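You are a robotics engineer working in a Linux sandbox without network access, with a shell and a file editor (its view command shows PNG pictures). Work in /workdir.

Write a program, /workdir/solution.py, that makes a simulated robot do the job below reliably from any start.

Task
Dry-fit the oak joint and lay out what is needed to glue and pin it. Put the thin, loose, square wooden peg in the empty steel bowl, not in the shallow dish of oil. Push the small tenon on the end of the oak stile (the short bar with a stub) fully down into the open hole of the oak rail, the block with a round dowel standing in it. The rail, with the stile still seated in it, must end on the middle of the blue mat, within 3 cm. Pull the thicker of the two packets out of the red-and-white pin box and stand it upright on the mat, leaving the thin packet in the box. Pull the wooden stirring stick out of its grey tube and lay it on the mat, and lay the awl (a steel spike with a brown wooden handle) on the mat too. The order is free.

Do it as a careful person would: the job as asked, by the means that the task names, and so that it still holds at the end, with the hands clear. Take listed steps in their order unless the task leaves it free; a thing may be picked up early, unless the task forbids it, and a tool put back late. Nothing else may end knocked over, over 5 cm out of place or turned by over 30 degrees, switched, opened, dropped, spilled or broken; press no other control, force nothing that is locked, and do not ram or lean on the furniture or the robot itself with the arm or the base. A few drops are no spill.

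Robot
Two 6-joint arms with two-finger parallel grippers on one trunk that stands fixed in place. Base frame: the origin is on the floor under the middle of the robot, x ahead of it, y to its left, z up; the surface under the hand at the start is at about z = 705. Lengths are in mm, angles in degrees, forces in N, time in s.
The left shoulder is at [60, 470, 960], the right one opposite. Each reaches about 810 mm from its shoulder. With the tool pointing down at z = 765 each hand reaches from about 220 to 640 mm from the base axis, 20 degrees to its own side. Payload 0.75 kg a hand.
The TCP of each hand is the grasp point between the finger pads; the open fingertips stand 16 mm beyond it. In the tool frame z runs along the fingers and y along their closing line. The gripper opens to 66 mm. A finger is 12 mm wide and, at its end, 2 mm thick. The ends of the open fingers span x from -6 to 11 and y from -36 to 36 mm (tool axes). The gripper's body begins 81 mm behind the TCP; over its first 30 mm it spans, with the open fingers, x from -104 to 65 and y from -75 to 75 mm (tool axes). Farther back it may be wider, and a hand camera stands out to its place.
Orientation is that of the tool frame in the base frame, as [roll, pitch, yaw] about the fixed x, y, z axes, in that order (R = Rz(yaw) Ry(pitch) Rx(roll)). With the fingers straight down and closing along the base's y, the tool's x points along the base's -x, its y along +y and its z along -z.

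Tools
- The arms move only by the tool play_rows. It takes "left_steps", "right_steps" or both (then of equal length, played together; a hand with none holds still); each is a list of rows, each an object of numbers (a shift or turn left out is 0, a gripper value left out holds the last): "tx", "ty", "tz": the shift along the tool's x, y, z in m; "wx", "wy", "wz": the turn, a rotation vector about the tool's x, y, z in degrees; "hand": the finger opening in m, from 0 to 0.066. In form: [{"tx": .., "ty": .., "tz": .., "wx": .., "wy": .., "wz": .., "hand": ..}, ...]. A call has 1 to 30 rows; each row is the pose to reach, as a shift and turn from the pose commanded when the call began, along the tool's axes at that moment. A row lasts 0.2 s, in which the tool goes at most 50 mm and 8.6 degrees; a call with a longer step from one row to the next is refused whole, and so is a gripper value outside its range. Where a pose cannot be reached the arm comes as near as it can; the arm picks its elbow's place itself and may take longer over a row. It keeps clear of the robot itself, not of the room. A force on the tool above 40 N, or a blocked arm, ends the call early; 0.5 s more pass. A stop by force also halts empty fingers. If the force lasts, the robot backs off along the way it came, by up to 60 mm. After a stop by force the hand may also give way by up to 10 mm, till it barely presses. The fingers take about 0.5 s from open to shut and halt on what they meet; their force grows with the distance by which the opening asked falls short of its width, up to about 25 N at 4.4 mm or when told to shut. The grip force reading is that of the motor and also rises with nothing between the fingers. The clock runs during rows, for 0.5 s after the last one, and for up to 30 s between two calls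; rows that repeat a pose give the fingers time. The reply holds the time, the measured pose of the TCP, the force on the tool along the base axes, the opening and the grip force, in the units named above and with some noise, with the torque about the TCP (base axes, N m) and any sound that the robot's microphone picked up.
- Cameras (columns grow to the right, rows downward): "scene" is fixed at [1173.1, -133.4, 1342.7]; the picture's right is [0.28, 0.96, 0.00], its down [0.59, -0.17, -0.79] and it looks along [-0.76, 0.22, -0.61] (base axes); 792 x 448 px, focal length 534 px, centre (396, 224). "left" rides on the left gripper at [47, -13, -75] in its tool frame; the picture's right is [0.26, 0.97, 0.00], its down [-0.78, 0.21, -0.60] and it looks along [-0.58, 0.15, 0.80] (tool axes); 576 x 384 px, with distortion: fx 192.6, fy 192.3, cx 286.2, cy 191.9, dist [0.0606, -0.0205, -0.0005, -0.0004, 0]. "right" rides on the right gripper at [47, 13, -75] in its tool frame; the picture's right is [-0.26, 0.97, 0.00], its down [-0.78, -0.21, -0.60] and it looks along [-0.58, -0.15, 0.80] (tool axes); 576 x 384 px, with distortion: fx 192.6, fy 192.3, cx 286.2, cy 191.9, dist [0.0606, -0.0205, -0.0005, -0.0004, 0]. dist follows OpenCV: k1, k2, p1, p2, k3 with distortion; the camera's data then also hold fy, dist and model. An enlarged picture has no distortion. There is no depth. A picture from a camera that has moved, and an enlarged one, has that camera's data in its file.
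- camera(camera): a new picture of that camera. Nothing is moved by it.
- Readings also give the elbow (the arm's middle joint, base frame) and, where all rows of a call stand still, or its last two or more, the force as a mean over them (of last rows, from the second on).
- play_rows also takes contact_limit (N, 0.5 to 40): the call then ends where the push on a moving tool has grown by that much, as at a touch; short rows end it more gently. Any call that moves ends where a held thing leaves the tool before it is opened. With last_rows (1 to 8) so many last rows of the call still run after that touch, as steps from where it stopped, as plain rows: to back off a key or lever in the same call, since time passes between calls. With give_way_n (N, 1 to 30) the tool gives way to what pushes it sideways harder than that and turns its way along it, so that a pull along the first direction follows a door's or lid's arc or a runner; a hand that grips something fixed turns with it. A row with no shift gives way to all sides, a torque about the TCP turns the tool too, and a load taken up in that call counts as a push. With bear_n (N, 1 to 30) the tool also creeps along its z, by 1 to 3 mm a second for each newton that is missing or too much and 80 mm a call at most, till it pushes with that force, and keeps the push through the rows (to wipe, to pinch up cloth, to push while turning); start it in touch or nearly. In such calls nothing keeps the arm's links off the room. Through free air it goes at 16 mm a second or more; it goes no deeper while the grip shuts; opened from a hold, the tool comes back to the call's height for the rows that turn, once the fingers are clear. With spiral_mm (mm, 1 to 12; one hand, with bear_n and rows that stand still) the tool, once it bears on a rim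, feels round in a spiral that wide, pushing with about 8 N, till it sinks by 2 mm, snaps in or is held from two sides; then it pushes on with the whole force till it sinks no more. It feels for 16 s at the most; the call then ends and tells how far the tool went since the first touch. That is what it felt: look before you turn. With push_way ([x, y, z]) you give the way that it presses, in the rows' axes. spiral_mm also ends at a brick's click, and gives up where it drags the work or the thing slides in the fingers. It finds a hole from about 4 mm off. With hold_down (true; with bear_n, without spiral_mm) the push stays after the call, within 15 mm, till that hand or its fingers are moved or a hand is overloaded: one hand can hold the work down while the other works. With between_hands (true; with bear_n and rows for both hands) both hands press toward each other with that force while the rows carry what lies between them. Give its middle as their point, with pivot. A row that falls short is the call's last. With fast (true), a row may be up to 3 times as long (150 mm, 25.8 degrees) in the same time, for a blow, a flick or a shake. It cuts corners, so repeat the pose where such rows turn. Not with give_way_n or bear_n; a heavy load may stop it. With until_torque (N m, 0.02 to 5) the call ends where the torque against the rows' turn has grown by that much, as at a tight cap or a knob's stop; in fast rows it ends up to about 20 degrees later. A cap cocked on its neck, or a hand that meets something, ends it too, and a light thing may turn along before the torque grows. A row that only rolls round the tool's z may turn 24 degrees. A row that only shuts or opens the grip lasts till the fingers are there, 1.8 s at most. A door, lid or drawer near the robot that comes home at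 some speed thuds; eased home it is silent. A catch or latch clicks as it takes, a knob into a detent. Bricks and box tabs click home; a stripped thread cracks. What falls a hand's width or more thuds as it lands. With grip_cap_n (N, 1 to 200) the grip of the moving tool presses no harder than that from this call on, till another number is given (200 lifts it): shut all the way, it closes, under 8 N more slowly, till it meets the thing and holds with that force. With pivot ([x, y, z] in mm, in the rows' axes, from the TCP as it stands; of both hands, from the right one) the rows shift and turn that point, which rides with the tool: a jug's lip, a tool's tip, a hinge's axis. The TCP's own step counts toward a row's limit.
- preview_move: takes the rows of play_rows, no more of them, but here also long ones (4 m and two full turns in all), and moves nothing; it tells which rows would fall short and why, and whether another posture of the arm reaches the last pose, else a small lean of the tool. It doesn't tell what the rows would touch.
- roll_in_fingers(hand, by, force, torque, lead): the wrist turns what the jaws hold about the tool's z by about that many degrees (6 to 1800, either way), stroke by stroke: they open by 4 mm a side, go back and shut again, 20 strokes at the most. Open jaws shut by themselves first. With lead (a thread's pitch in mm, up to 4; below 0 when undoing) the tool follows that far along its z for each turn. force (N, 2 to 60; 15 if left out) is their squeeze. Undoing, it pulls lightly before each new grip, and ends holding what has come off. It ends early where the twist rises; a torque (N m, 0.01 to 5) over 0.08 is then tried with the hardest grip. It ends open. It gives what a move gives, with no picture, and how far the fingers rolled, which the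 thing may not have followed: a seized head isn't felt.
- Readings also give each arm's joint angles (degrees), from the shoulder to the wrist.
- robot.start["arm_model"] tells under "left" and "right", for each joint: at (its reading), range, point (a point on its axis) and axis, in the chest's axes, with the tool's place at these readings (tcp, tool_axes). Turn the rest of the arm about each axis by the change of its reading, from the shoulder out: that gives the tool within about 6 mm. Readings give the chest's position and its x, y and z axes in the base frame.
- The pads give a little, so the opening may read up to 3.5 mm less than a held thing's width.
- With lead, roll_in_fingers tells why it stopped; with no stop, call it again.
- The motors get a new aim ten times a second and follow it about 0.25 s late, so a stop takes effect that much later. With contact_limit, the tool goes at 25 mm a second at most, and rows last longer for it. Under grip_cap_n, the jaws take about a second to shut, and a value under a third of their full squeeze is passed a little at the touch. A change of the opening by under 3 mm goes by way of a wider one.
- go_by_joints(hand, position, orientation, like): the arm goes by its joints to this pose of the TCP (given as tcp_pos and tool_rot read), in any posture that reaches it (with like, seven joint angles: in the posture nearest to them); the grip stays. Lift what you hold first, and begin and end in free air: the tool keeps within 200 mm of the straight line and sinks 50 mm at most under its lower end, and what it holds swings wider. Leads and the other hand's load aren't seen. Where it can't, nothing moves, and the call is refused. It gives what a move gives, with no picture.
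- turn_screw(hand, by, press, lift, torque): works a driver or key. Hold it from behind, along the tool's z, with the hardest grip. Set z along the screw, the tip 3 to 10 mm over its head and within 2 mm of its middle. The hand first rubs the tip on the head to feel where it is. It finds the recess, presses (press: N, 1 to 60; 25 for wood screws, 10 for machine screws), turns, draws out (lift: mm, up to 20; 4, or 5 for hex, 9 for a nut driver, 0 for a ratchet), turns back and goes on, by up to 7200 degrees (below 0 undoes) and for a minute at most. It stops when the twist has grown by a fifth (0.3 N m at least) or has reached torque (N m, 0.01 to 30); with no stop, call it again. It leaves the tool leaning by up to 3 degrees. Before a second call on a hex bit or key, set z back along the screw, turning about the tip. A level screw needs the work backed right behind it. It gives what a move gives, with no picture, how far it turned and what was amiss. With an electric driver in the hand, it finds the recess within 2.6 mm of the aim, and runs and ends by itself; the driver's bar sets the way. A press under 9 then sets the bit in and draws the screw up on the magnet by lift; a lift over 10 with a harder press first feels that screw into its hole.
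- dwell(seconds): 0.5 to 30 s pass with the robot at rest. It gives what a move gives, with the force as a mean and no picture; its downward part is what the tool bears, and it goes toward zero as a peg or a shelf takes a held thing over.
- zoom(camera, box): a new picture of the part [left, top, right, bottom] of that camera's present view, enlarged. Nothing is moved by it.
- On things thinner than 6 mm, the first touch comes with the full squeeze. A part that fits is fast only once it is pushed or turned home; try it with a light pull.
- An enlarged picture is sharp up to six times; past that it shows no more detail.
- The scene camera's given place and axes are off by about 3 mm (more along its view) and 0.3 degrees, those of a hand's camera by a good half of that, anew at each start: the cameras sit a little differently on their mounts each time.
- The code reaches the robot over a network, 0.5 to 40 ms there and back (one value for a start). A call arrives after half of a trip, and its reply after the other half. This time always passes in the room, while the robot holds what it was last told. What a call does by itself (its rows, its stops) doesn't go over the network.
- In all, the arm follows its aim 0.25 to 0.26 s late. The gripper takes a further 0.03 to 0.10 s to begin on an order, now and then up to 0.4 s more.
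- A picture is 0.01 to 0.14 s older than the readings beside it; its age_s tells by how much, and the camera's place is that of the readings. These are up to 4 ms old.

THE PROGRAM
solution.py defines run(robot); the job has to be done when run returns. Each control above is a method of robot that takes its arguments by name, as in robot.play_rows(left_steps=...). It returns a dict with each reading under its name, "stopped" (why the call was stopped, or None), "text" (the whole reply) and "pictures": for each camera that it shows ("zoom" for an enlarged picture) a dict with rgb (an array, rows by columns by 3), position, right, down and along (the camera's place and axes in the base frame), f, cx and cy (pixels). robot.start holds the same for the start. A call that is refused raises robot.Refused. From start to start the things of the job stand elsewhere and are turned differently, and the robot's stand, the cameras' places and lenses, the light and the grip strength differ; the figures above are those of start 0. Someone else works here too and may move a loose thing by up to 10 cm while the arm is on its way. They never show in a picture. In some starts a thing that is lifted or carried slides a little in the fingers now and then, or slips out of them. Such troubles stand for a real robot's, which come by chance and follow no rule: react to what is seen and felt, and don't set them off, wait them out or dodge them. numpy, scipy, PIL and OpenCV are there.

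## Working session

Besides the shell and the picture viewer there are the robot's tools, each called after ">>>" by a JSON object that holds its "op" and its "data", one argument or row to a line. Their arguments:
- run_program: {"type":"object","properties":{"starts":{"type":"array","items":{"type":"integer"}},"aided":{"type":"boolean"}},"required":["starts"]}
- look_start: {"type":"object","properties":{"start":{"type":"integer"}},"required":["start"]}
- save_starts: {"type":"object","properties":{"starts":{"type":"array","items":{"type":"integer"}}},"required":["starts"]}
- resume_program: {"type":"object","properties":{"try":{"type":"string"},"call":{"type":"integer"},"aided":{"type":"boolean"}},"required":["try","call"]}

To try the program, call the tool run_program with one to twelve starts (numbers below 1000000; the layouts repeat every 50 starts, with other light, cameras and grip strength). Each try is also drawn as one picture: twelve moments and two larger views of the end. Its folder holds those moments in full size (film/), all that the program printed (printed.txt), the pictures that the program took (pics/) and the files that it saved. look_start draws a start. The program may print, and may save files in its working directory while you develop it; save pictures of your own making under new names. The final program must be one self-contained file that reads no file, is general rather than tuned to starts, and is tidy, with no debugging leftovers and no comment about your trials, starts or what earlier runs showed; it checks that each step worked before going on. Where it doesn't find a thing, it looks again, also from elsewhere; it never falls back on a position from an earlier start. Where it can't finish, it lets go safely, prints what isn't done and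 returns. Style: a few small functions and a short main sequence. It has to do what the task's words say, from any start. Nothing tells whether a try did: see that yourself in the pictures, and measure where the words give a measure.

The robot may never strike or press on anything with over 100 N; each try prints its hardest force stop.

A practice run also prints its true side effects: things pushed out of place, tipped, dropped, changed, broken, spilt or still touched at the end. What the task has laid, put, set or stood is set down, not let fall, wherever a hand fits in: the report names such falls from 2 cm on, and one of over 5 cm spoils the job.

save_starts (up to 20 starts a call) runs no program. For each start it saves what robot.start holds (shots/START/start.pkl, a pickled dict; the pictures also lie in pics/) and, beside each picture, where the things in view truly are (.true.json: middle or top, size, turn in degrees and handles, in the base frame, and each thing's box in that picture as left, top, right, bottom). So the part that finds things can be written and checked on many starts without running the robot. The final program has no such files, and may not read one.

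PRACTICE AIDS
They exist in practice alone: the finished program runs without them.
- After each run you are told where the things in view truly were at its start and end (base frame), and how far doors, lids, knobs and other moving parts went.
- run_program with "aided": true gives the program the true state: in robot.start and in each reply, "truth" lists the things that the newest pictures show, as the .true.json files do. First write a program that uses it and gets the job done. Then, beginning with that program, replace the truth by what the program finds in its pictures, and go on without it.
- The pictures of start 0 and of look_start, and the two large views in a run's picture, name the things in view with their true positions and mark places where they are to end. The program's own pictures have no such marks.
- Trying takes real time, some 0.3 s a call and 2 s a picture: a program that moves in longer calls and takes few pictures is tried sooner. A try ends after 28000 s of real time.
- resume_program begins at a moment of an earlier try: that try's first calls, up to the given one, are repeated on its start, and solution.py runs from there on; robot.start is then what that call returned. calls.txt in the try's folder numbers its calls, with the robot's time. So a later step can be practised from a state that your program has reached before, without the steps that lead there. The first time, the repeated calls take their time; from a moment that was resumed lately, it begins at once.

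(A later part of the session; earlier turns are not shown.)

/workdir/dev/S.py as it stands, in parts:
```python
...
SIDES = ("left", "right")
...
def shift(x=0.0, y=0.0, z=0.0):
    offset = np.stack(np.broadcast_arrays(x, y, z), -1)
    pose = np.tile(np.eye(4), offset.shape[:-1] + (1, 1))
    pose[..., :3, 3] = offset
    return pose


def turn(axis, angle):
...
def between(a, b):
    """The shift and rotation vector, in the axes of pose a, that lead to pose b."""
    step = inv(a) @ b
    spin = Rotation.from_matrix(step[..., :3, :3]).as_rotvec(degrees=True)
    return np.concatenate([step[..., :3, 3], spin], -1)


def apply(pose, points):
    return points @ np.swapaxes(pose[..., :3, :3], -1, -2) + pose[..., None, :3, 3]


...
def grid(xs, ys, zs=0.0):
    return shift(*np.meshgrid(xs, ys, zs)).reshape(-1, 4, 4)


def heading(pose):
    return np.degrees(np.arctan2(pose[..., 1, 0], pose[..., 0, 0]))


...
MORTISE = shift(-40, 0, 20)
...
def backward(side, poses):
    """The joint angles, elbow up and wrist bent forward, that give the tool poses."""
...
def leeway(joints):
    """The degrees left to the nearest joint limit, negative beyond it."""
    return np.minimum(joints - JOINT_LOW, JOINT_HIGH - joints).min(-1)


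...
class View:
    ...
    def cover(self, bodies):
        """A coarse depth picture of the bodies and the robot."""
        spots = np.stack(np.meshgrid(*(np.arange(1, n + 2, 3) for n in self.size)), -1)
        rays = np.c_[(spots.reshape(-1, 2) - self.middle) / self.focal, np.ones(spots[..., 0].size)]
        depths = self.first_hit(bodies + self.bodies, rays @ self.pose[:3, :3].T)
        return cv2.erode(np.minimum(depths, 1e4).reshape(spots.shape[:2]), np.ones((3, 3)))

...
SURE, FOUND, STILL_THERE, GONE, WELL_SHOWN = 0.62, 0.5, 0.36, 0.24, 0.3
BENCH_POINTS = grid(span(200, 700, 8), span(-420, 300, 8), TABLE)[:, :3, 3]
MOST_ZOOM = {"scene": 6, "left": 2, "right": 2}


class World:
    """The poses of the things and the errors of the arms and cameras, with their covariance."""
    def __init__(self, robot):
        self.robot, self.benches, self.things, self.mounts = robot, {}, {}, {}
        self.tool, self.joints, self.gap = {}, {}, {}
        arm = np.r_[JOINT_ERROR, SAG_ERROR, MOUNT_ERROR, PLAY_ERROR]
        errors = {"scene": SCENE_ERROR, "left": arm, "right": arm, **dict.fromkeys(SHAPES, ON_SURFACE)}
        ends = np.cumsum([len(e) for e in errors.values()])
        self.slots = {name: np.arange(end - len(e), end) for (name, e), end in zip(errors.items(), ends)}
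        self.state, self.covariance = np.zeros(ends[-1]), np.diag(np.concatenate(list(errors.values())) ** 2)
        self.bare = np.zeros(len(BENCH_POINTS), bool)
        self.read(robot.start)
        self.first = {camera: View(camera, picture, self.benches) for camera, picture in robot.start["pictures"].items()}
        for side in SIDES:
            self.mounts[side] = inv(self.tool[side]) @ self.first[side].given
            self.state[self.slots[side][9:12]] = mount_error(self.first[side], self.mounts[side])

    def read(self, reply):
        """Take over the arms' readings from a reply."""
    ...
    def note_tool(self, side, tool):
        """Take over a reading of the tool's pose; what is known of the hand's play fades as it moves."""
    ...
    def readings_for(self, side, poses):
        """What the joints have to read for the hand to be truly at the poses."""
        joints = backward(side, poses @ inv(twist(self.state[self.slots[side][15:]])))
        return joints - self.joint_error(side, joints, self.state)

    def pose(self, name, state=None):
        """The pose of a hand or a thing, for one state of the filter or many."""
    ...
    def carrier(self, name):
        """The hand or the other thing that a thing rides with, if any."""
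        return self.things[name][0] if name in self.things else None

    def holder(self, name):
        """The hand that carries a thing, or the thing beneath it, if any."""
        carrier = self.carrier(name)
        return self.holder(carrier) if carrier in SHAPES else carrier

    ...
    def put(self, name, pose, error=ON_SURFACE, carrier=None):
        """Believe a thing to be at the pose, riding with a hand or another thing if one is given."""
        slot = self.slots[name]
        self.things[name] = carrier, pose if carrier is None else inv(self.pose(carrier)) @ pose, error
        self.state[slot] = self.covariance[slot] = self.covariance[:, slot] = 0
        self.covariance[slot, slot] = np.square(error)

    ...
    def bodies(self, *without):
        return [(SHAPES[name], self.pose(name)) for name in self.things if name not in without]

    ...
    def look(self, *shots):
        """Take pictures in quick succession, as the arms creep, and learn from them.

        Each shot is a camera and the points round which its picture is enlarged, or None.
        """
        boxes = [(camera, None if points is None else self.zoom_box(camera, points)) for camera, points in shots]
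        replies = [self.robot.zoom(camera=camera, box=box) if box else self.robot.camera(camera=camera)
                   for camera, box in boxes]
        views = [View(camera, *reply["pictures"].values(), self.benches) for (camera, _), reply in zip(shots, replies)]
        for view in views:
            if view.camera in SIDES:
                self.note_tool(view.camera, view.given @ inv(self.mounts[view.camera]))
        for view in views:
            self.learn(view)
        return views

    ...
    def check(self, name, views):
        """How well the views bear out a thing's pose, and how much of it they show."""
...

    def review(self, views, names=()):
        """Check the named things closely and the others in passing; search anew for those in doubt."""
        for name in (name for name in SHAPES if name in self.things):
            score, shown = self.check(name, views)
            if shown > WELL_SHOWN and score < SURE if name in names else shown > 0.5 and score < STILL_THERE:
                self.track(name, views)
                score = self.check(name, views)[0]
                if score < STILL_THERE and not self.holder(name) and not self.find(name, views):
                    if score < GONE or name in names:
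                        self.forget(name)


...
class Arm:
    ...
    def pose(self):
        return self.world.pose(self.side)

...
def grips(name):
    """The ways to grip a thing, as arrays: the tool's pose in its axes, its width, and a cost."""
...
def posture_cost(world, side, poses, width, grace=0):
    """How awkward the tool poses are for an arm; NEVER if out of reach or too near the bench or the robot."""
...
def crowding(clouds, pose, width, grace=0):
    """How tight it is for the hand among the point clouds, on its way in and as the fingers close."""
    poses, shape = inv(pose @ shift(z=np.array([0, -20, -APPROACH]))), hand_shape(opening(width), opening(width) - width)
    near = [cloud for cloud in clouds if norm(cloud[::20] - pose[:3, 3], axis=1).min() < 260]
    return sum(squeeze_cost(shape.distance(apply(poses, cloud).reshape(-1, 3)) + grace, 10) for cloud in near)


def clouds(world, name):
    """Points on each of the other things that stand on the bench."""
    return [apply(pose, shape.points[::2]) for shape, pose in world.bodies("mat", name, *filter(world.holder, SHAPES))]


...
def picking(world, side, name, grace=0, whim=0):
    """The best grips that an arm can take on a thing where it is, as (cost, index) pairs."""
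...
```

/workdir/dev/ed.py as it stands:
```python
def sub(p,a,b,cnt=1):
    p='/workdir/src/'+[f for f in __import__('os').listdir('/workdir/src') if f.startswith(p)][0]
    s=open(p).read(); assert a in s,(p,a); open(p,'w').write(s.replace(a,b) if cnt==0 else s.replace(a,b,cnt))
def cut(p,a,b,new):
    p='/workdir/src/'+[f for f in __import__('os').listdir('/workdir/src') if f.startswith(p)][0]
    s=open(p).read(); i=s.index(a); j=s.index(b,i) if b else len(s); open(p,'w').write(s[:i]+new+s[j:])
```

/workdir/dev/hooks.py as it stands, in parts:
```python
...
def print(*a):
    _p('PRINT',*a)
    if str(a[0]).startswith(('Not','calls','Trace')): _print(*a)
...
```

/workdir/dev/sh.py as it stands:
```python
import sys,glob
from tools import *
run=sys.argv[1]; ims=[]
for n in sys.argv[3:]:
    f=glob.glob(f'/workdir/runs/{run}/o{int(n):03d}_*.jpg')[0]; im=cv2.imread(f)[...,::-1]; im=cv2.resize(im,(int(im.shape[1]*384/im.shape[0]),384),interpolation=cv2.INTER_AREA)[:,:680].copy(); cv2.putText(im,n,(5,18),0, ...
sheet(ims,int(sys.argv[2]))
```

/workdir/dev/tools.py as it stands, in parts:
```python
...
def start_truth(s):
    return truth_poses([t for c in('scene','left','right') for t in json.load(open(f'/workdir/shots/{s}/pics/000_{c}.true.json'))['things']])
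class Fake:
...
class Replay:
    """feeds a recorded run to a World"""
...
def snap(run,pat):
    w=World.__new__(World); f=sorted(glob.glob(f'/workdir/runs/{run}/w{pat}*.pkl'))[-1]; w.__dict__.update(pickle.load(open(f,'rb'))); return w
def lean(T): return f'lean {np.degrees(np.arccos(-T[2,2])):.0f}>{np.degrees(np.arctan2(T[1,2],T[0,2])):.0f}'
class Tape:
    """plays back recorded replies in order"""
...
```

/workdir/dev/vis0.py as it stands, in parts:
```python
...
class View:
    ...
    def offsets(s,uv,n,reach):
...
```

```bash
cd /workdir/dev; export OMP_NUM_THREADS=1 OPENBLAS_NUM_THREADS=1; cat > d12.py <<'E'
from tools import *
import sys
run,a,b=sys.argv[1],int(sys.argv[2]),int(sys.argv[3]); side='right'
R=Replay(run); T0=None
for n,k,kw,r in R.log:
    if a<=n<=b:
        tr={t['name']:t for t in r.get('truth',[])}
        s=tr.get('tenoned oak stile'); m=tr.get('dowelled oak rail')
        if side+'_tcp_pos' in r and k not in('camera','zoom'):
            T=shift(*r[side+'_tcp_pos']); T[:3,:3]=Rotation.from_euler('xyz',r[side+'_tool_rot'],degrees=True).as_matrix(); q=backward(side,T)
            print(n,k[:4],T[:3,3],np.round(q,2).tolist(),s and s['centre'],s and (np.array(s['centre'])-T[:3,3]),s and (s['yaw'],s['tilt']),m and m['centre'])
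        else: print(n,k,s and s['centre'])
E
python3 d12.py 012_start0 108 180; python3 -c "
from tools import *
R=Replay('012_start0')
print([t for t in R.log[130][3]['truth'] if 'stile' in t['name']])"; python3 sh.py 012_start0 2 118 119 136 137
```

```text
108 play [ 530.  -143.8  874.1] [48.93, 38.64, 102.95, -118.34, 52.82, -35.92] [538.0, -158.0, 834.0] [  8.  -14.2 -40.1] (90.0, 1) [580.0, -159.0, 729.0]
109 zoom [538.0, -158.0, 834.0]
110 zoom [539.0, -158.0, 834.0]
111 camera [539.0, -157.0, 834.0]
112 zoom [539.0, -157.0, 834.0]
113 zoom [539.0, -157.0, 834.0]
114 play [ 531.7 -146.6  865.4] [48.62, 39.88, 102.72, -118.85, 53.27, -35.6] [540.0, -161.0, 826.0] [  8.3 -14.4 -39.4] (90.0, 0) [580.0, -159.0, 729.0]
115 zoom [540.0, -161.0, 826.0]
116 zoom [540.0, -161.0, 825.0]
117 play [ 532.7 -143.7  853.2] [48.76, 42.14, 101.68, -119.89, 54.15, -32.88] [541.0, -158.0, 813.0] [  8.3 -14.3 -40.2] (89.0, 1) [580.0, -159.0, 729.0]
118 zoom [541.0, -158.0, 813.0]
119 zoom [541.0, -158.0, 813.0]
120 play [ 533.  -142.9  853.7] [48.8, 42.19, 101.5, -119.83, 54.18, -32.91] [542.0, -157.0, 814.0] [  9.  -14.1 -39.7] (89.0, 1) [580.0, -159.0, 729.0]
121 play [ 533.2 -142.4  853.9] [48.77, 42.2, 101.51, -120.16, 54.14, -32.66] [542.0, -156.0, 814.0] [  8.8 -13.6 -39.9] (90.0, 1) [580.0, -159.0, 729.0]
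122 play [ 533.3 -142.2  854.2] [48.78, 42.22, 101.47, -120.21, 54.21, -32.57] [542.0, -156.0, 814.0] [  8.7 -13.8 -40.2] (90.0, 2) [580.0, -159.0, 729.0]
123 play [ 533.3 -142.4  854.1] [48.77, 42.27, 101.51, -120.32, 54.35, -32.53] [542.0, -156.0, 814.0] [  8.7 -13.6 -40.1] (90.0, 1) [580.0, -159.0, 729.0]
124 play [ 533.7 -142.6  854.3] [48.72, 42.3, 101.48, -120.44, 54.42, -32.53] [543.0, -156.0, 814.0] [  9.3 -13.4 -40.3] (90.0, 1) [580.0, -159.0, 729.0]
125 play [ 533.7 -142.9  854.3] [48.71, 42.33, 101.54, -120.57, 54.55, -32.48] [543.0, -157.0, 815.0] [  9.3 -14.1 -39.3] (90.0, 1) [580.0, -159.0, 729.0]
126 play [ 533.3 -143.5  853.7] [48.73, 42.33, 101.63, -120.43, 54.59, -32.62] [542.0, -157.0, 814.0] [  8.7 -13.5 -39.7] (90.0, 1) [580.0, -159.0, 729.0]
127 play [ 532.9 -143.3  853.3] [48.78, 42.34, 101.64, -120.32, 54.54, -32.67] [542.0, -157.0, 813.0] [  9.1 -13.7 -40.3] (90.0, 1) [580.0, -159.0, 729.0]
128 play [ 532.  -144.3  852. ] [48.78, 42.35, 101.93, -120.43, 54.63, -32.53] [541.0, -158.0, 812.0] [  9.  -13.7 -40. ] (90.0, 1) [580.0, -159.0, 729.0]
129 play [ 531.5 -144.5  851.5] [48.84, 42.4, 101.98, -120.33, 54.75, -32.42] [540.0, -158.0, 812.0] [  8.5 -13.5 -39.5] (89.0, 1) [580.0, -159.0, 729.0]
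130 play [ 530.6 -144.8  850.2] [48.85, 42.43, 102.24, -120.62, 54.77, -32.41] [539.0, -159.0, 810.0] [  8.4 -14.2 -40.2] (90.0, 1) [580.0, -159.0, 729.0]
131 play [ 530.2 -144.7  849.8] [48.87, 42.45, 102.34, -120.77, 54.8, -32.31] [539.0, -159.0, 810.0] [  8.8 -14.3 -39.8] (90.0, 1) [580.0, -159.0, 729.0]
132 play [ 530.  -144.9  849.4] [48.88, 42.49, 102.39, -120.82, 54.85, -32.24] [539.0, -159.0, 810.0] [  9.  -14.1 -39.4] (90.0, 1) [580.0, -159.0, 729.0]
133 play [ 529.4 -146.1  846.4] [48.84, 42.67, 102.52, -120.68, 54.73, -32.28] [538.0, -160.0, 806.0] [  8.6 -13.9 -40.4] (90.0, 0) [580.0, -159.0, 729.0]
134 play [ 530.8 -144.8  845.8] [48.86, 43.12, 101.96, -120.71, 54.98, -32.94] [539.0, -160.0, 806.0] [  8.2 -15.2 -39.8] (90.0, 1) [580.0, -159.0, 729.0]
135 play [ 529.1 -146.6  865.3] [48.89, 39.61, 103.11, -118.42, 53.29, -35.4] [536.0, -161.0, 825.0] [  6.9 -14.4 -40.3] (89.0, 2) [580.0, -159.0, 729.0]
136 zoom [536.0, -161.0, 825.0]
137 zoom [536.0, -161.0, 825.0]
138 play [ 531.7 -144.7  850.4] [48.83, 42.9, 102.02, -121.28, 55.64, -31.44] [540.0, -159.0, 811.0] [  8.3 -14.3 -39.4] (89.0, 1) [580.0, -159.0, 729.0]
139 zoom [540.0, -159.0, 811.0]
140 zoom [540.0, -159.0, 811.0]
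141 play [ 532.7 -144.1  851.3] [48.79, 43.01, 101.77, -121.43, 55.8, -31.32] [542.0, -158.0, 812.0] [  9.3 -13.9 -39.3] (89.0, 1) [580.0, -159.0, 729.0]
142 play [ 532.8 -144.1  851.3] [48.78, 43.02, 101.75, -121.44, 55.79, -31.33] [542.0, -158.0, 812.0] [  9.2 -13.9 -39.3] (89.0, 1) [580.0, -159.0, 729.0]
143 play [ 532.4 -143.6  851.6] [48.91, 43.06, 101.67, -121.24, 55.96, -31.43] [541.0, -158.0, 812.0] [  8.6 -14.4 -39.6] (89.0, 1) [580.0, -159.0, 729.0]
144 play [ 532.3 -144.   851.3] [48.91, 43.04, 101.69, -121.08, 55.93, -31.49] [541.0, -158.0, 812.0] [  8.7 -14.  -39.3] (89.0, 1) [580.0, -159.0, 729.0]
145 play [ 532.2 -144.1  851.1] [48.91, 43.06, 101.72, -121.11, 55.95, -31.46] [541.0, -158.0, 812.0] [  8.8 -13.9 -39.1] (89.0, 1) [580.0, -159.0, 729.0]
146 play [ 531.6 -143.8  850.6] [48.93, 43.02, 101.87, -121.29, 55.85, -31.39] [540.0, -158.0, 811.0] [  8.4 -14.2 -39.6] (89.0, 1) [580.0, -159.0, 729.0]
147 play [ 530.8 -143.7  849.8] [48.99, 43.07, 102.01, -121.44, 55.93, -31.17] [540.0, -158.0, 810.0] [  9.2 -14.3 -39.8] (90.0, 1) [580.0, -159.0, 729.0]
148 play [ 530.7 -143.9  849.5] [48.98, 43.09, 102.06, -121.49, 55.96, -31.1] [540.0, -158.0, 810.0] [  9.3 -14.1 -39.5] (90.0, 1) [580.0, -159.0, 729.0]
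149 play [ 530.3 -144.4  848.9] [48.98, 43.09, 102.18, -121.48, 55.98, -31.31] [539.0, -159.0, 809.0] [  8.7 -14.6 -39.9] (90.0, 1) [580.0, -159.0, 729.0]
150 play [ 530.1 -144.7  848.5] [48.97, 43.08, 102.25, -121.46, 55.94, -31.38] [539.0, -159.0, 809.0] [  8.9 -14.3 -39.5] (90.0, 1) [580.0, -159.0, 729.0]
151 play [ 529.4 -145.6  845.7] [48.99, 43.38, 102.35, -121.5, 56.14, -31.14] [538.0, -160.0, 806.0] [  8.6 -14.4 -39.7] (90.0, 0) [580.0, -159.0, 729.0]
152 play [ 530.3 -144.7  845.4] [48.96, 43.69, 102.11, -121.96, 56.4, -31.32] [539.0, -160.0, 806.0] [  8.7 -15.3 -39.4] (90.0, 1) [580.0, -159.0, 729.0]
153 play [ 529.1 -147.5  864.5] [48.95, 40.22, 103.22, -119.45, 54.75, -34.04] [536.0, -162.0, 825.0] [  6.9 -14.5 -39.5] (89.0, 2) [580.0, -160.0, 729.0]
154 zoom [536.0, -162.0, 825.0]
155 zoom [536.0, -162.0, 825.0]
156 play [ 530.9 -145.2  849.8] [48.85, 43.21, 102.36, -122.33, 56.59, -30.36] [540.0, -160.0, 811.0] [  9.1 -14.8 -38.8] (90.0, 1) [580.0, -160.0, 729.0]
157 zoom [540.0, -160.0, 811.0]
158 zoom [540.0, -160.0, 811.0]
159 play [ 532.5 -146.3  850.2] [48.63, 43.29, 102.25, -122.56, 56.68, -30.21] [541.0, -161.0, 811.0] [  8.5 -14.7 -39.2] (89.0, 1) [580.0, -160.0, 729.0]
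160 play [ 532.6 -146.2  850.3] [48.63, 43.29, 102.22, -122.54, 56.66, -30.23] [541.0, -161.0, 811.0] [  8.4 -14.8 -39.3] (89.0, 1) [580.0, -160.0, 729.0]
161 play [ 532.7 -146.1  850.1] [48.66, 43.36, 102.11, -122.38, 56.7, -30.33] [541.0, -161.0, 811.0] [  8.3 -14.9 -39.1] (89.0, 1) [580.0, -160.0, 729.0]
162 play [ 531.6 -144.6  850.5] [48.85, 43.34, 102.15, -122.46, 56.79, -30.27] [540.0, -159.0, 811.0] [  8.4 -14.4 -39.5] (90.0, 1) [580.0, -160.0, 729.0]
163 play [ 531.6 -144.7  850.4] [48.87, 43.41, 102.11, -122.42, 56.93, -30.06] [540.0, -159.0, 811.0] [  8.4 -14.3 -39.4] (90.0, 1) [580.0, -160.0, 729.0]
164 play [ 531.6 -144.7  850.3] [48.84, 43.4, 102.17, -122.59, 56.9, -29.96] [540.0, -159.0, 811.0] [  8.4 -14.3 -39.3] (90.0, 1) [580.0, -160.0, 729.0]
165 play [ 531.5 -144.8  850.1] [48.84, 43.37, 102.2, -122.53, 56.81, -30.03] [540.0, -159.0, 811.0] [  8.5 -14.2 -39.1] (90.0, 1) [580.0, -160.0, 729.0]
166 play [ 531.5 -144.8  849.6] [48.84, 43.45, 102.17, -122.56, 56.84, -29.99] [540.0, -159.0, 811.0] [  8.5 -14.2 -38.6] (90.0, 1) [580.0, -160.0, 729.0]
167 play [ 531.1 -145.7  848.8] [48.83, 43.42, 102.3, -122.39, 56.8, -30.26] [540.0, -160.0, 810.0] [  8.9 -14.3 -38.8] (90.0, 1) [580.0, -160.0, 729.0]
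168 play [ 531.  -145.8  848.6] [48.83, 43.44, 102.33, -122.41, 56.83, -30.24] [539.0, -160.0, 809.0] [  8.  -14.2 -39.6] (90.0, 1) [580.0, -160.0, 729.0]
169 play [ 530.2 -146.2  845.8] [48.87, 43.75, 102.41, -122.52, 57.0, -30.05] [539.0, -161.0, 806.0] [  8.8 -14.8 -39.8] (90.0, 1) [580.0, -160.0, 729.0]
170 play [ 531.  -145.4  845. ] [48.85, 44.19, 102.16, -123.08, 57.44, -30.19] [539.0, -160.0, 806.0] [  8.  -14.6 -39. ] (90.0, 0) [580.0, -160.0, 729.0]
171 play [ 528.6 -146.7  863.5] [49.07, 40.78, 103.3, -120.58, 55.82, -32.61] [536.0, -161.0, 824.0] [  7.4 -14.3 -39.5] (89.0, 2) [580.0, -160.0, 729.0]
172 zoom [536.0, -161.0, 825.0]
173 zoom [536.0, -161.0, 825.0]
174 play [ 531.3 -145.   850.3] [48.97, 43.62, 102.08, -122.46, 57.52, -29.85] [540.0, -159.0, 811.0] [  8.7 -14.  -39.3] (89.0, 1) [580.0, -160.0, 729.0]
175 zoom [540.0, -159.0, 811.0]
176 zoom [540.0, -159.0, 811.0]
177 play [ 532.3 -144.6  850.6] [48.87, 43.7, 101.9, -122.66, 57.46, -29.82] [541.0, -159.0, 812.0] [  8.7 -14.4 -38.6] (89.0, 1) [580.0, -160.0, 729.0]
178 play [ 531.8 -145.6  844.7] [48.88, 44.59, 101.83, -123.03, 58.06, -29.21] [540.0, -160.0, 806.0] [  8.2 -14.4 -38.7] (89.0, 1) [580.0, -160.0, 729.0]
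179 play [ 532.4 -145.7  835.6] [48.79, 45.84, 101.27, -123.18, 58.03, -29.11] [541.0, -161.0, 797.0] [  8.6 -15.3 -38.6] (89.0, 1) [580.0, -160.0, 729.0]
180 play [ 531.3 -144.9  819.9] [48.88, 48.39, 100.6, -124.62, 59.24, -27.27] [540.0, -160.0, 781.0] [  8.7 -15.1 -38.9] (90.0, 0) [580.0, -160.0, 729.0]
[{'name': 'tenoned oak stile', 'centre': [539.0, -159.0, 810.0], 'size': [40.0, 30.0, 115.0], 'yaw': 90.0, 'tilt': 1, 'foot_top_z': [752.0, 868.0]}]
```

View /workdir/pics/z.png

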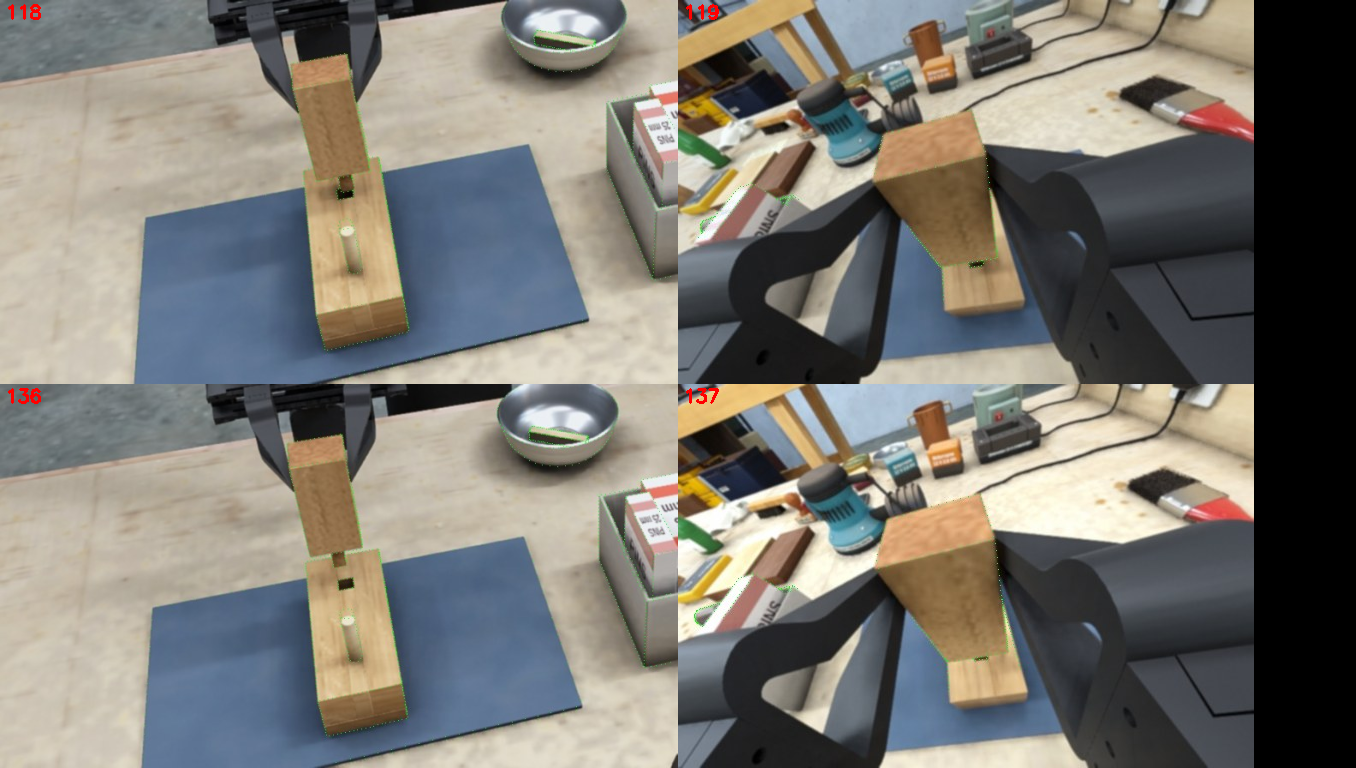

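```bash
cd /workdir/dev; export OMP_NUM_THREADS=1 OPENBLAS_NUM_THREADS=1; cat common.py; cat > d13.py <<'E'
from tools import *
import S,sys
np.set_printoptions(precision=2)
run=sys.argv[1]; T=Tape(run)
old=World.look; V=[]
def look(w,*a):
    v=old(w,*a); V[:]=v
    if 'stile' in w.things and w.holder('stile') and 'rail' in w.things and norm((w.pose('stile')-w.pose('rail'))[:3,3])<160:
        s,r=w.pose('stile'),w.pose('rail'); tip=(s@shift(57.5))[:3,3]; m=(r@MORTISE)[:3,3]
        print(T.n,'stile',s[:3,3],'axis deg',np.degrees(s[:2,0]),'tip',tip,'mouth',m,'railyaw %.1f'%heading(r),'way',m-tip,'| true',T.truth['stile'][:3,3],T.truth['rail'][:3,3],flush=True)
        d={k:x for k,x in w.__dict__.items() if k!='robot'}; pickle.dump((d,v),open(f'/tmp/{run}_{T.n}.pkl','wb'))
        if T.n>int(sys.argv[2]): sys.exit()
    return v
World.look=look
S.run(T)
E
python3 d13.py 012_start0 150 & python3 d13.py 012_start2 140 > /tmp/o2; wait; cat /tmp/o2
```

```text
NAMES={'square oak peg':'peg','steel parts dish':'bowl','tenoned oak stile':'stile','dowelled oak rail':'rail','thick pin packet':'packet','thin pin packet':'thin packet','stirring stick':'stick','marking awl':'awl','stick holder':'tube','panel pin box':'box','non-slip mat':'mat'}
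def truth_poses(things):
    W={}
    for t in things:
        if t['name']=='top side of the mat': W['mat']=shift(*t['top'])@shift(0,0,-2)@turn('z',90)
        n=NAMES.get(t['name'])
        if not n: continue
        off={'rail':180,'mat':180,'awl':90}.get(n,90)
        W[n]=shift(*t['centre'])@turn('z',t['yaw']+off)
        if n=='stick': W[n]=shift(*t['centre'])@turn('y',90+t['tilt'])
        if n=='awl': W[n]=shift(z=-4)@W[n]@turn('y',4)
    return W
def draw(v,w,robot=True):
    im=(np.clip(cv2.cvtColor(v.lab/np.float32([1,1.5,1.5]),cv2.COLOR_Lab2RGB),0,1)*255).astype(np.uint8)
    B=w.bodies(); eye=v.pose[:3,3]
    for k,(sh,T) in enumerate(B+(v.bodies if robot else [])):
        keep=sh.outline(apply(inv(T),eye[None]))[0]; P=apply(T,sh.edge[keep])
        P=P[v.pixels(P)[1]&(v.first_hit(B+v.bodies,P-eye)>.995)]
        for u in v.project(P)[0]: cv2.circle(im,tuple(np.round(u).astype(int)),0 if k<len(B) else 2,(0,255,0) if k<len(B) else (255,0,255),-1)
    return im
the stile has moved
110 stile [ 537.96 -159.87  834.43] axis deg [0.03 0.59] tip [ 537.99 -159.28  776.93] mouth [ 540.03 -161.18  749.24] railyaw -0.1 way [  2.04  -1.9  -27.7 ] | true [ 539. -158.  834.] [ 580. -159.  729.]
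113 stile [ 538.42 -158.79  834.99] axis deg [0.24 0.78] tip [ 538.67 -158.01  777.5 ] mouth [ 539.99 -161.2   749.23] railyaw -0.2 way [  1.32  -3.19 -28.27] | true [ 539. -157.  834.] [ 580. -159.  729.]
116 stile [ 539.61 -163.09  825.87] axis deg [ 0.   -0.11] tip [ 539.61 -163.2   768.37] mouth [ 539.9  -161.23  749.25] railyaw -0.2 way [  0.29   1.97 -19.12] | true [ 540. -161.  825.] [ 580. -159.  729.]
119 stile [ 540.94 -159.47  813.91] axis deg [0.27 1.06] tip [ 541.21 -158.41  756.42] mouth [ 539.88 -161.1   749.26] railyaw -0.3 way [-1.33 -2.7  -7.16] | true [ 541. -158.  813.] [ 580. -159.  729.]
137 stile [ 536.12 -162.73  825.65] axis deg [-1.41  0.03] tip [ 534.71 -162.7   768.17] mouth [ 539.91 -161.11  749.26] railyaw -0.3 way [  5.21   1.58 -18.91] | true [ 536. -161.  825.] [ 580. -159.  729.]
140 stile [ 540.1  -161.08  811.33] axis deg [0.22 0.74] tip [ 540.32 -160.34  753.83] mouth [ 539.89 -161.12  749.28] railyaw -0.3 way [-0.44 -0.78 -4.56] | true [ 540. -159.  811.] [ 580. -159.  729.]
155 stile [ 535.9  -164.06  825.59] axis deg [-1.25  0.07] tip [ 534.64 -163.99  768.1 ] mouth [ 539.87 -161.43  749.28] railyaw -0.1 way [  5.23   2.56 -18.82] | true [ 536. -162.  825.] [ 580. -160.  729.]
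100 stile [ 601.71 -188.63  829.99] axis deg [-0.41 -0.31] tip [ 601.3  -188.94  772.49] mouth [ 604.18 -185.65  749.2 ] railyaw 45.3 way [  2.88   3.29 -23.29] | true [ 602. -193.  830.] [ 632. -161.  729.]
103 stile [ 601.66 -189.19  828.75] axis deg [-0.51 -0.51] tip [ 601.15 -189.7   771.25] mouth [ 604.04 -185.65  749.18] railyaw 45.3 way [  2.89   4.05 -22.07] | true [ 601. -194.  829.] [ 632. -161.  729.]
106 stile [ 602.93 -185.52  826.44] axis deg [-0.39 -0.07] tip [ 602.53 -185.59  768.95] mouth [ 604.18 -185.61  749.18] railyaw 45.3 way [  1.64  -0.02 -19.76] | true [ 603. -189.  827.] [ 632. -161.  729.]
109 stile [ 606.04 -183.85  815.04] axis deg [0.62 0.1 ] tip [ 606.66 -183.75  757.55] mouth [ 604.15 -185.66  749.18] railyaw 45.3 way [-2.52 -1.9  -8.36] | true [ 606. -188.  815.] [ 632. -161.  729.]
124 stile [ 602.93 -185.09  825.87] axis deg [-0.86 -0.77] tip [ 602.06 -185.87  768.38] mouth [ 604.16 -185.63  749.18] railyaw 45.3 way [  2.1    0.24 -19.2 ] | true [ 602. -189.  826.] [ 632. -161.  729.]
127 stile [ 603.8  -185.47  811.69] axis deg [-0.02  0.03] tip [ 603.78 -185.44  754.19] mouth [ 604.22 -185.63  749.19] railyaw 45.3 way [ 0.44 -0.19 -5.  ] | true [ 603. -190.  812.] [ 632. -161.  729.]
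137 stile [ 603.34 -185.77  826.32] axis deg [-0.43  0.05] tip [ 602.91 -185.72  768.82] mouth [ 604.22 -185.61  749.19] railyaw 45.3 way [  1.3    0.11 -19.63] | true [ 603. -190.  826.] [ 632. -161.  729.]
140 stile [ 606.59 -186.49  813.65] axis deg [0.4  0.08] tip [ 607.   -186.4   756.15] mouth [ 604.3  -185.52  749.18] railyaw 45.3 way [-2.7   0.89 -6.97] | true [ 606. -191.  814.] [ 632. -161.  729.]
155 stile [ 610.95 -179.65  782.27] axis deg [1.22 1.33] tip [ 612.17 -178.32  724.8 ] mouth [ 605.   -185.44  749.17] railyaw 45.4 way [-7.17 -7.12 24.37] | true [ 609. -186.  783.] [ 633. -161.  729.]
```

```bash
cd /workdir/dev; export OMP_NUM_THREADS=1 OPENBLAS_NUM_THREADS=1; cat > d14.py <<'E'
from tools import *
import sys
np.set_printoptions(precision=2)
run,a,b,side=sys.argv[1],int(sys.argv[2]),int(sys.argv[3]),sys.argv[4]
R=Replay(run)
def tool(r):
    T=shift(*r[side+'_tcp_pos']); T[:3,:3]=Rotation.from_euler('xyz',r[side+'_tool_rot'],degrees=True).as_matrix(); return T
def cam(p):
    T=shift(*p['position']); T[:3,:3]=Rotation.from_matrix(np.c_[p['right'],p['down'],p['along']]).as_matrix(); return T
M=inv(tool(R.start))@cam(R.start['pictures'][side])
for n,k,kw,r in R.log:
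    if a<=n<=b:
        if side+'_tcp_pos' in r: T=tool(r); print(n,k[:4],r.get('time'),'read',T[:3,3],r[side+'_tool_rot'],backward(side,T), r[side+'_joint angles'] if side+'_joint angles' in r else '')
        for c,p in (r.get('pictures') or {}).items():
            if kw.get('camera')==side: T=cam(p)@inv(M); print(n,k[:4],r.get('time'),'cam ',T[:3,3],Rotation.from_matrix(T[:3,:3]).as_euler('xyz',degrees=True),backward(side,T),p.get('age_s'))
            else: print(n,k,c,list(r.keys()) if n==a+1 else '',p.get('age_s'))
E
python3 d14.py 012_start0 114 121 right;python3 d14.py 012_start0 138 142 right; python3 d14.py 012_start2 107 111 right
```

```text
114 play 234.9 read [ 531.7 -146.6  865.4] [170.5, -75.9, 12.1] [  48.62   39.88  102.72 -118.85   53.27  -35.6 ] [48.6, 40.0, 0.0, 102.7, -118.9, 53.4, -35.6]
115 zoom zoom ['stopped', 'text', '2.27 times; it has an f, cx and cy of its own', 'truth', 'pictures'] 0.018
116 zoom None cam  [ 529.75 -148.22  863.71] [170.33 -75.99  12.27] [  48.68   39.89  103.33 -119.26   53.68  -34.94] 0.044
117 play 238.6 read [ 532.7 -143.7  853.2] [175.4, -76.4, 7.2] [  48.76   42.14  101.68 -119.89   54.15  -32.88] [48.8, 42.2, 0.0, 101.6, -119.9, 54.1, -32.9]
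118 zoom zoom  0.041
119 zoom None cam  [ 530.62 -145.01  851.72] [175.45 -76.41   7.18] [  48.84   42.1   102.27 -120.18   54.46  -32.3 ] 0.033
120 play 242.1 read [ 533.  -142.9  853.7] [175.7, -76.5, 6.9] [  48.8    42.19  101.5  -119.83   54.18  -32.91] [48.8, 42.3, 0.0, 101.4, -119.9, 54.2, -32.9]
121 play 242.8 read [ 533.2 -142.4  853.9] [176.1, -76.6, 6.7] [  48.77   42.2   101.51 -120.16   54.14  -32.66] [48.8, 42.3, 0.0, 101.4, -120.1, 54.2, -32.7]
138 play 258.9 read [ 531.7 -144.7  850.4] [174.4, -77.5, 8.3] [  48.83   42.9   102.02 -121.28   55.64  -31.44] [48.8, 43.0, 0.0, 101.9, -121.3, 55.7, -31.5]
139 zoom zoom ['stopped', 'text', '2.36 times; it has an f, cx and cy of its own', 'truth', 'pictures'] 0.022
140 zoom None cam  [ 529.78 -146.15  848.52] [174.28 -77.54   8.38] [  48.91   42.96  102.53 -121.52   56.03  -30.89] 0.025
141 play 262.4 read [ 532.7 -144.1  851.3] [174.9, -77.8, 7.8] [  48.79   43.01  101.77 -121.43   55.8   -31.32] [48.8, 43.1, 0.0, 101.6, -121.3, 55.8, -31.5]
142 play 263.1 read [ 532.8 -144.1  851.3] [174.9, -77.8, 7.8] [  48.78   43.02  101.75 -121.44   55.79  -31.33] [48.8, 43.1, 0.0, 101.6, -121.3, 55.8, -31.5]
107 play 228.2 read [ 607.8 -200.7  831.7] [-178.0, -61.5, 42.1] [ 19.14  41.14  95.88 124.4   27.02  40.87] [19.1, 41.2, 0.0, 95.8, 124.4, 27.0, 40.8]
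108 zoom zoom ['stopped', 'text', '2.88 times; it has an f, cx and cy of its own', 'truth', 'pictures'] 0.121
109 zoom None cam  [ 607.54 -199.48  831.86] [-177.9   -61.52   42.09] [ 19.26  41.16  95.81 124.37  26.99  40.98] 0.114
110 play 232.3 read [ 608.9 -200.8  832.3] [-178.0, -61.6, 42.1] [ 19.07  41.21  95.65 124.18  27.04  41.09] [19.1, 41.3, 0.0, 95.6, 124.5, 27.1, 40.8]
111 play 233.0 read [ 609.2 -201.   831.8] [-178.1, -61.7, 42.1] [ 19.06  41.31  95.65 124.65  27.11  40.63] [19.1, 41.4, 0.0, 95.6, 124.7, 27.2, 40.5]
```

```bash
cd /workdir/dev; export OMP_NUM_THREADS=1 OPENBLAS_NUM_THREADS=1; cat > d15.py <<'E'
from tools import *
import sys
np.set_printoptions(precision=2)
def cam(p):
    T=shift(*p['position']); T[:3,:3]=Rotation.from_matrix(np.c_[p['right'],p['down'],p['along']]).as_matrix(); return T
for run in sys.argv[1:]:
  R=Replay(run)
  for side in SIDES:
    def tool(r):
        T=shift(*r[side+'_tcp_pos']); T[:3,:3]=Rotation.from_euler('xyz',r[side+'_tool_rot'],degrees=True).as_matrix(); return T
    D=[(tool(R.start),cam(R.start['pictures'][side]))]; prev=None;since=0
    for n,k,kw,r in R.log:
        if side+'_tcp_pos' in r: T=tool(r); since=0 if side+'_steps' in kw else 99
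        else: since+=1
        for c,p in (r.get('pictures') or {}).items():
            if kw.get('camera')==side and since<=2: D.append((T,cam(p)))
    A=np.vstack([np.c_[T[:3,:3],np.eye(3)] for T,C in D]); b=np.hstack([(C-T)[:3,3] for T,C in D])
    x=np.linalg.lstsq(A,b,rcond=None)[0]; x0=np.linalg.lstsq(A[:,:3],b,rcond=None)[0]
    rot=np.array([between(inv(D[0][0])@D[0][1],inv(T)@C)[3:] for T,C in D])
    print(run,side,len(D),'mount+world',x,'rms %.2f max %.2f'%((A@x-b).std(),abs(A@x-b).max()),'mount only',x0,'rms %.2f'%(A[:,:3]@x0-b).std(),'rot rms',rot.std(0),abs(rot).max(0))
E
python3 d15.py 012_start0 012_start2 012_start5 012_start18
```

```text
012_start0 left 17 mount+world [ 47.21 -12.51 -75.65   0.46   0.19  -0.7 ] rms 0.18 max 0.54 mount only [ 47.21 -12.3  -74.92] rms 0.27 rot rms [0.04 0.04 0.03] [0.09 0.12 0.08]
012_start0 right 35 mount+world [ 47.14  12.54 -75.48  -0.84  -0.6   -1.11] rms 0.18 max 0.51 mount only [ 47.33  12.58 -74.95] rms 0.33 rot rms [0.04 0.05 0.04] [0.11 0.09 0.1 ]
012_start2 left 27 mount+world [ 47.19 -12.53 -75.44  -0.26  -0.33  -0.62] rms 0.17 max 0.42 mount only [ 47.42 -12.81 -74.98] rms 0.26 rot rms [0.03 0.05 0.03] [0.13 0.13 0.08]
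012_start2 right 40 mount+world [ 47.09  12.45 -75.33   0.69   0.86  -1.11] rms 0.21 max 0.75 mount only [ 46.69  12.7  -73.99] rms 0.41 rot rms [0.06 0.05 0.04] [0.31 0.19 0.12]
012_start5 left 23 mount+world [ 47.11 -12.42 -75.33  -0.33   0.13  -0.37] rms 0.22 max 0.58 mount only [ 47.38 -12.4  -75.17] rms 0.30 rot rms [0.05 0.06 0.05] [0.14 0.16 0.15]
012_start5 right 40 mount+world [ 47.14  12.43 -75.38   0.68  -0.33  -0.89] rms 0.21 max 0.86 mount only [ 46.95  11.89 -74.46] rms 0.33 rot rms [0.04 0.05 0.03] [0.12 0.15 0.08]
012_start18 left 19 mount+world [ 47.18 -12.52 -75.38   0.2    0.34  -0.53] rms 0.18 max 0.42 mount only [ 47.21 -12.28 -74.84] rms 0.25 rot rms [0.04 0.07 0.05] [0.13 0.19 0.11]
012_start18 right 132 mount+world [ 47.13  12.47 -75.4   -0.42  -0.98  -1.17] rms 0.19 max 0.65 mount only [ 48.    12.02 -74.98] rms 0.48 rot rms [0.07 0.06 0.05] [0.23 0.2  0.13]
```

```bash
cd /workdir/dev; export OMP_NUM_THREADS=1 OPENBLAS_NUM_THREADS=1; cat > d16.py <<'E'
from tools import *
np.set_printoptions(precision=2)
import os
A={s:[] for s in SIDES}
for n in range(0,40,2):
    if not os.path.exists(f'/workdir/shots/{n}'): continue
    w=World(Fake(n))
    for s in SIDES:
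        m=w.mounts[s]; t=(m@shift(*w.state[w.slots[s][9:12]]))[:3,3]
        A[s].append(np.r_[m[:3,3],t,Rotation.from_matrix(m[:3,:3]).as_euler('xyz',degrees=True)])
for s in SIDES:
    a=np.array(A[s]); print(s,len(a),'mean',a.mean(0),'\n std',a.std(0),'corr',[round(np.corrcoef(a[:,i],a[:,i+3])[0,1],2) for i in range(3)]); print(a[:6])
E
python3 d16.py
```

```text
left 20 mean [ 47.1  -12.53 -74.98  46.87 -12.12 -74.9  -36.6   -0.01  75.17] 
 std [0.33 0.34 0.19 1.63 0.97 2.04 0.06 0.06 0.04] corr [np.float64(-0.28), np.float64(-0.03), np.float64(0.35)]
[[ 46.7  -12.23 -75.09  49.53 -11.02 -76.05 -36.65   0.05  75.14]
 [ 47.23 -12.9  -74.93  45.23 -11.15 -73.75 -36.61  -0.02  75.15]
 [ 46.93 -12.33 -75.    47.53 -11.05 -73.32 -36.53  -0.06  75.2 ]
 [ 47.38 -12.68 -75.11  49.53 -11.61 -78.01 -36.58  -0.05  75.17]
 [ 46.75 -12.59 -74.65  47.49 -11.59 -75.63 -36.65  -0.07  75.28]
 [ 47.23 -12.26 -75.18  48.56 -14.25 -79.34 -36.65  -0.13  75.17]]
right 20 mean [ 47.1   12.55 -74.41  47.03  12.58 -75.07 -36.61  -0.   104.84] 
 std [0.77 0.74 0.2  1.39 0.85 1.65 0.06 0.06 0.05] corr [np.float64(0.11), np.float64(-0.0), np.float64(-0.13)]
[[ 48.07  11.86 -74.43  43.88  13.56 -71.71 -36.63   0.03 104.89]
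 [ 46.49  13.32 -74.5   45.55  12.09 -73.82 -36.64   0.05 104.8 ]
 [ 47.62  11.95 -74.48  46.9   12.84 -74.69 -36.57  -0.12 104.84]
 [ 46.53  13.12 -74.54  47.31  12.84 -73.46 -36.63  -0.04 104.83]
 [ 48.38  12.71 -74.47  49.34  11.85 -77.46 -36.7    0.02 104.86]
 [ 46.55  12.45 -74.61  45.73  12.3  -72.98 -36.74  -0.13 104.77]]
```

```bash
cd /workdir/dev; export OMP_NUM_THREADS=1 OPENBLAS_NUM_THREADS=1; cat > p3.py <<'E'
from ed import *
sub('s3','MOST_ZOOM = {"scene": 6, "left": 2, "right": 2}','MOST_ZOOM = {"scene": 6, "left": 2, "right": 2}\nCAMERA_SEATS = {"left": (47.15, -12.47, -75.4), "right": (47.15, 12.47, -75.4)}')
sub('s3','self.robot, self.benches, self.things, self.mounts = robot, {}, {}, {}','self.robot, self.benches, self.things, self.mounts, self.offsets = robot, {}, {}, {}, {}')
sub('s3','''            self.mounts[side] = inv(self.tool[side]) @ self.first[side].given
''','''            self.mounts[side] = inv(self.tool[side]) @ self.first[side].given
            self.mounts[side][:3, 3] = CAMERA_SEATS[side]
            self.offsets[side] = self.tool[side] @ self.mounts[side] @ inv(self.first[side].given)
''')
sub('s3','self.note_tool(view.camera, view.given @ inv(self.mounts[view.camera]))','self.note_tool(view.camera, self.offsets[view.camera] @ view.given @ inv(self.mounts[view.camera]))')
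sub('s3','''    def review(self, views, names=()):
        """Check the named things closely and the others in passing; search anew for those in doubt."""
''','''    def check_ends(self, views):
        """The rail's outline is much the same end for end: turn it round if the other end has the dark hole."""
        if "rail" not in self.things or self.holder("rail") or self.carrier("stile") == "rail":
            return
        turned, lighter = self.pose("rail") @ turn("z", [0, 180]), []
        spots = apply(turned @ MORTISE, grid((-3, 0, 3), (-3, 0, 3))[:, :3, 3])
        for view in (view for view in views if self.check("rail", [view])[0] > STILL_THERE):
            pixels, seen = view.pixels(spots, view.cover(self.bodies("rail")))
            if seen.all():
                lighter.append(view.tone[pixels][..., 0].mean(1) @ [1, -1])
        if lighter and np.mean(lighter) > 0.15:
            riders = [(name, self.pose(name)) for name in self.things if self.carrier(name) == "rail"]
            self.put("rail", turned[1])
            for name, pose in riders:
                self.put(name, pose, carrier="rail")

    def review(self, views, names=()):
        """Check the named things closely and the others in passing; search anew for those in doubt."""
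        self.check_ends(views)
''')
E
python3 p3.py; ls ../runs/012_start18/w* | tr '\n' ' '; cat > d17.py <<'E'
from tools import *
import S
w=snap('012_start18','*gawl'); print(w.pose('awl')[:3,3],heading(w.pose('awl')),start_truth(18)['awl'][:3,3],heading(start_truth(18)['awl']),{n:w.pose(n)[:3,3] for n in w.things})
holds,widths,costs=grips('awl'); hands=w.pose('awl')@holds
j=w.readings_for('left',hands); l=leeway(j); k=np.argsort(-l)[:12]
for i in k: print(widths[i],lean(hands[i]),hands[i][:3,3],j[i],l[i],leeway(w.readings_for('left',hands[i]@shift(z=-55))),posture_cost(w,'left',hands[i][None],widths[i],2.5),crowding(clouds(w,'awl'),hands[i],widths[i],2.5))
print(w.state[w.slots['left']])
print([len(picking(w,'left','awl',g)) for g in (0,2.5,5)])
E
python3 d17.py
```

```text
../runs/012_start18/w015_gpeg.pkl ../runs/012_start18/w032_ppeg.pkl ../runs/012_start18/w051_grail.pkl ../runs/012_start18/w069_prail.pkl ../runs/012_start18/w089_gstile.pkl ../runs/012_start18/w1004_gstick.pkl ../runs/012_start18/w1024_gstick.pkl ../runs/012_start18/w1043_gstick.pkl ../runs/012_start18/w1062_gstick.pkl ../runs/012_start18/w107_pstile.pkl ../runs/012_start18/w1081_gstick.pkl ../runs/012_start18/w1100_gawl.pkl ../runs/012_start18/w1106_grail.pkl ../runs/012_start18/w1126_grail.pkl ../runs/012_start18/w1145_grail.pkl ../runs/012_start18/w1164_grail.pkl ../runs/012_start18/w1183_grail.pkl ../runs/012_start18/w1202_gstile.pkl ../runs/012_start18/w1222_gstile.pkl ../runs/012_start18/w1241_gstile.pkl ../runs/012_start18/w1260_gstile.pkl ../runs/012_start18/w1279_gstile.pkl ../runs/012_start18/w1299_gstick.pkl ../runs/012_start18/w1319_gstick.pkl ../runs/012_start18/w1338_gstick.pkl ../runs/012_start18/w1357_gstick.pkl ../runs/012_start18/w1376_gstick.pkl ../runs/012_start18/w1395_gawl.pkl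 ../runs/012_start18/w150_pstile.pkl ../runs/012_start18/w157_pstile.pkl ../runs/012_start18/w175_gstile.pkl ../runs/012_start18/w192_pstile.pkl ../runs/012_start18/w418_pstile.pkl ../runs/012_start18/w439_gpacket.pkl ../runs/012_start18/w458_ppacket.pkl ../runs/012_start18/w477_gstick.pkl ../runs/012_start18/w494_pstick.pkl ../runs/012_start18/w502_pstick.pkl ../runs/012_start18/w503_pstick.pkl ../runs/012_start18/w513_gawl.pkl ../runs/012_start18/w517_grail.pkl ../runs/012_start18/w537_grail.pkl ../runs/012_start18/w556_grail.pkl ../runs/012_start18/w575_grail.pkl ../runs/012_start18/w594_grail.pkl ../runs/012_start18/w613_gstile.pkl ../runs/012_start18/w632_gstile.pkl ../runs/012_start18/w651_gstile.pkl ../runs/012_start18/w670_gstile.pkl ../runs/012_start18/w689_gstile.pkl ../runs/012_start18/w708_gstick.pkl ../runs/012_start18/w728_gstick.pkl ../runs/012_start18/w747_gstick.pkl ../runs/012_start18/w766_gstick.pkl ../runs/012_start18/w785_gstick.pkl ../runs/012_start18/w804_gawl.pkl ../runs/012_start18/w810_grail.pkl ../runs/012_start18/w830_grail.pkl ../runs/012_start18/w849_grail.pkl ../runs/012_start18/w868_grail.pkl ../runs/012_start18/w887_grail.pkl ../runs/012_start18/w906_gstile.pkl ../runs/012_start18/w926_gstile.pkl ../runs/012_start18/w946_gstile.pkl ../runs/012_start18/w965_gstile.pkl ../runs/012_start18/w985_gstile.pkl [769.1 342.4 720. ] -90.85206401953633 [766. 348. 721.] -90.00000000000001 {'mat': array([ 632.2, -113.6,  707. ]), 'rail': array([679.7, -92.6, 729.4]), 'stile': array([ 429.1, -230.1,  719.8]), 'bowl': array([452.7, 166.1, 727.5]), 'box': array([641.6, 145.8, 742.5]), 'thin packet': array([661.2, 120.8, 762.9]), 'tube': array([472.7, 286.1, 760.2]), 'peg': array([453.2, 165.8, 717.3]), 'packet': array([591.6,  -1.8, 752.4]), 'awl': array([769.1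, 342.4, 720. ]), 'stick': array([345.8,  20.4, 707.8])}
15 lean 48>-17 [758.4 334.6 729.1] [   9.9   69.6   50.3   23.6   14.  -112.8] -1.1319836054741472 -1.467327075532392 [1000003.] 0.0
15 lean 48>-7 [760.  340.6 728.1] [ 11.9  69.8  49.8 -15.7  13.7 106.8] -1.2981834975099105 -3.1928051183560164 [1000002.8] 0.0
15 lean 48>-17 [760.  342.4 728.2] [ 9.1 69.9 49.9 25.5 14.4 64.8] -1.3698667285755448 -0.8825480233313776 [1000002.4] 0.0
15 lean 48>-7 [759.1 332.6 728.3] [ 12.7  70.   49.4 -17.9  14.1 -70.5] -1.4729170722546883 -2.6817996947709535 [1000002.4] 0.0
15 lean 48>-17 [759.8 334.1 727.7] [   9.9   70.2   49.3   22.8   14.4 -112. ] -1.740196534191142 -1.3621372444694302 [1000003.] 0.0
15 lean 48>-7 [761.5 340.4 726.8] [ 11.9  70.4  48.8 -15.3  14.1 106.4] -1.8981334700259964 -3.0287292908462824 [1000002.8] 0.0
15 lean 48>-17 [761.5 341.9 726.9] [ 9.1 70.5 48.9 24.7 14.8 65.7] -1.981517726646473 -0.7844723110082406 [1000002.4] 0.0
15 lean 48>-7 [760.6 332.5 726.9] [ 12.7  70.6  48.4 -17.4  14.5 -71. ] -2.0774803087926728 -2.524946516160071 [1000002.4] 0.0
15 lean 50>-27 [757.9 336.7 729.7] [   7.1   70.7   48.6   48.3   20.6 -138.3] -2.2447459377323753 7.452820439800064 [1000003.8] 0.0
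15 lean 48>-17 [762.1 333.4 725.6] [   9.9   71.2   47.7   21.7   14.9 -110.8] -2.6777023261447255 -1.192430441251691 [1000002.9] 0.0
15 lean 48>3 [760.1 339.  727.8] [ 14.7  71.2  46.9 -42.6  20.  134.4] -2.7127711522434055 5.868294863085129 [1000003.5] 0.0
15 lean 48>-7 [763.7 340.1 724.7] [ 11.9  71.3  47.2 -14.7  14.7 105.8] -2.8228699142986216 -2.7723793604852816 [1000002.8] 0.0
[-0.6 -0.2 -0.2  2.9 -0.4 -0.3  0.  -0.   0.1  0.2 -0.   1.3  0.1 -0.  -0.1  0.  -0.  -0.   0.  -0.   0. ]
[0, 0, 16]
```

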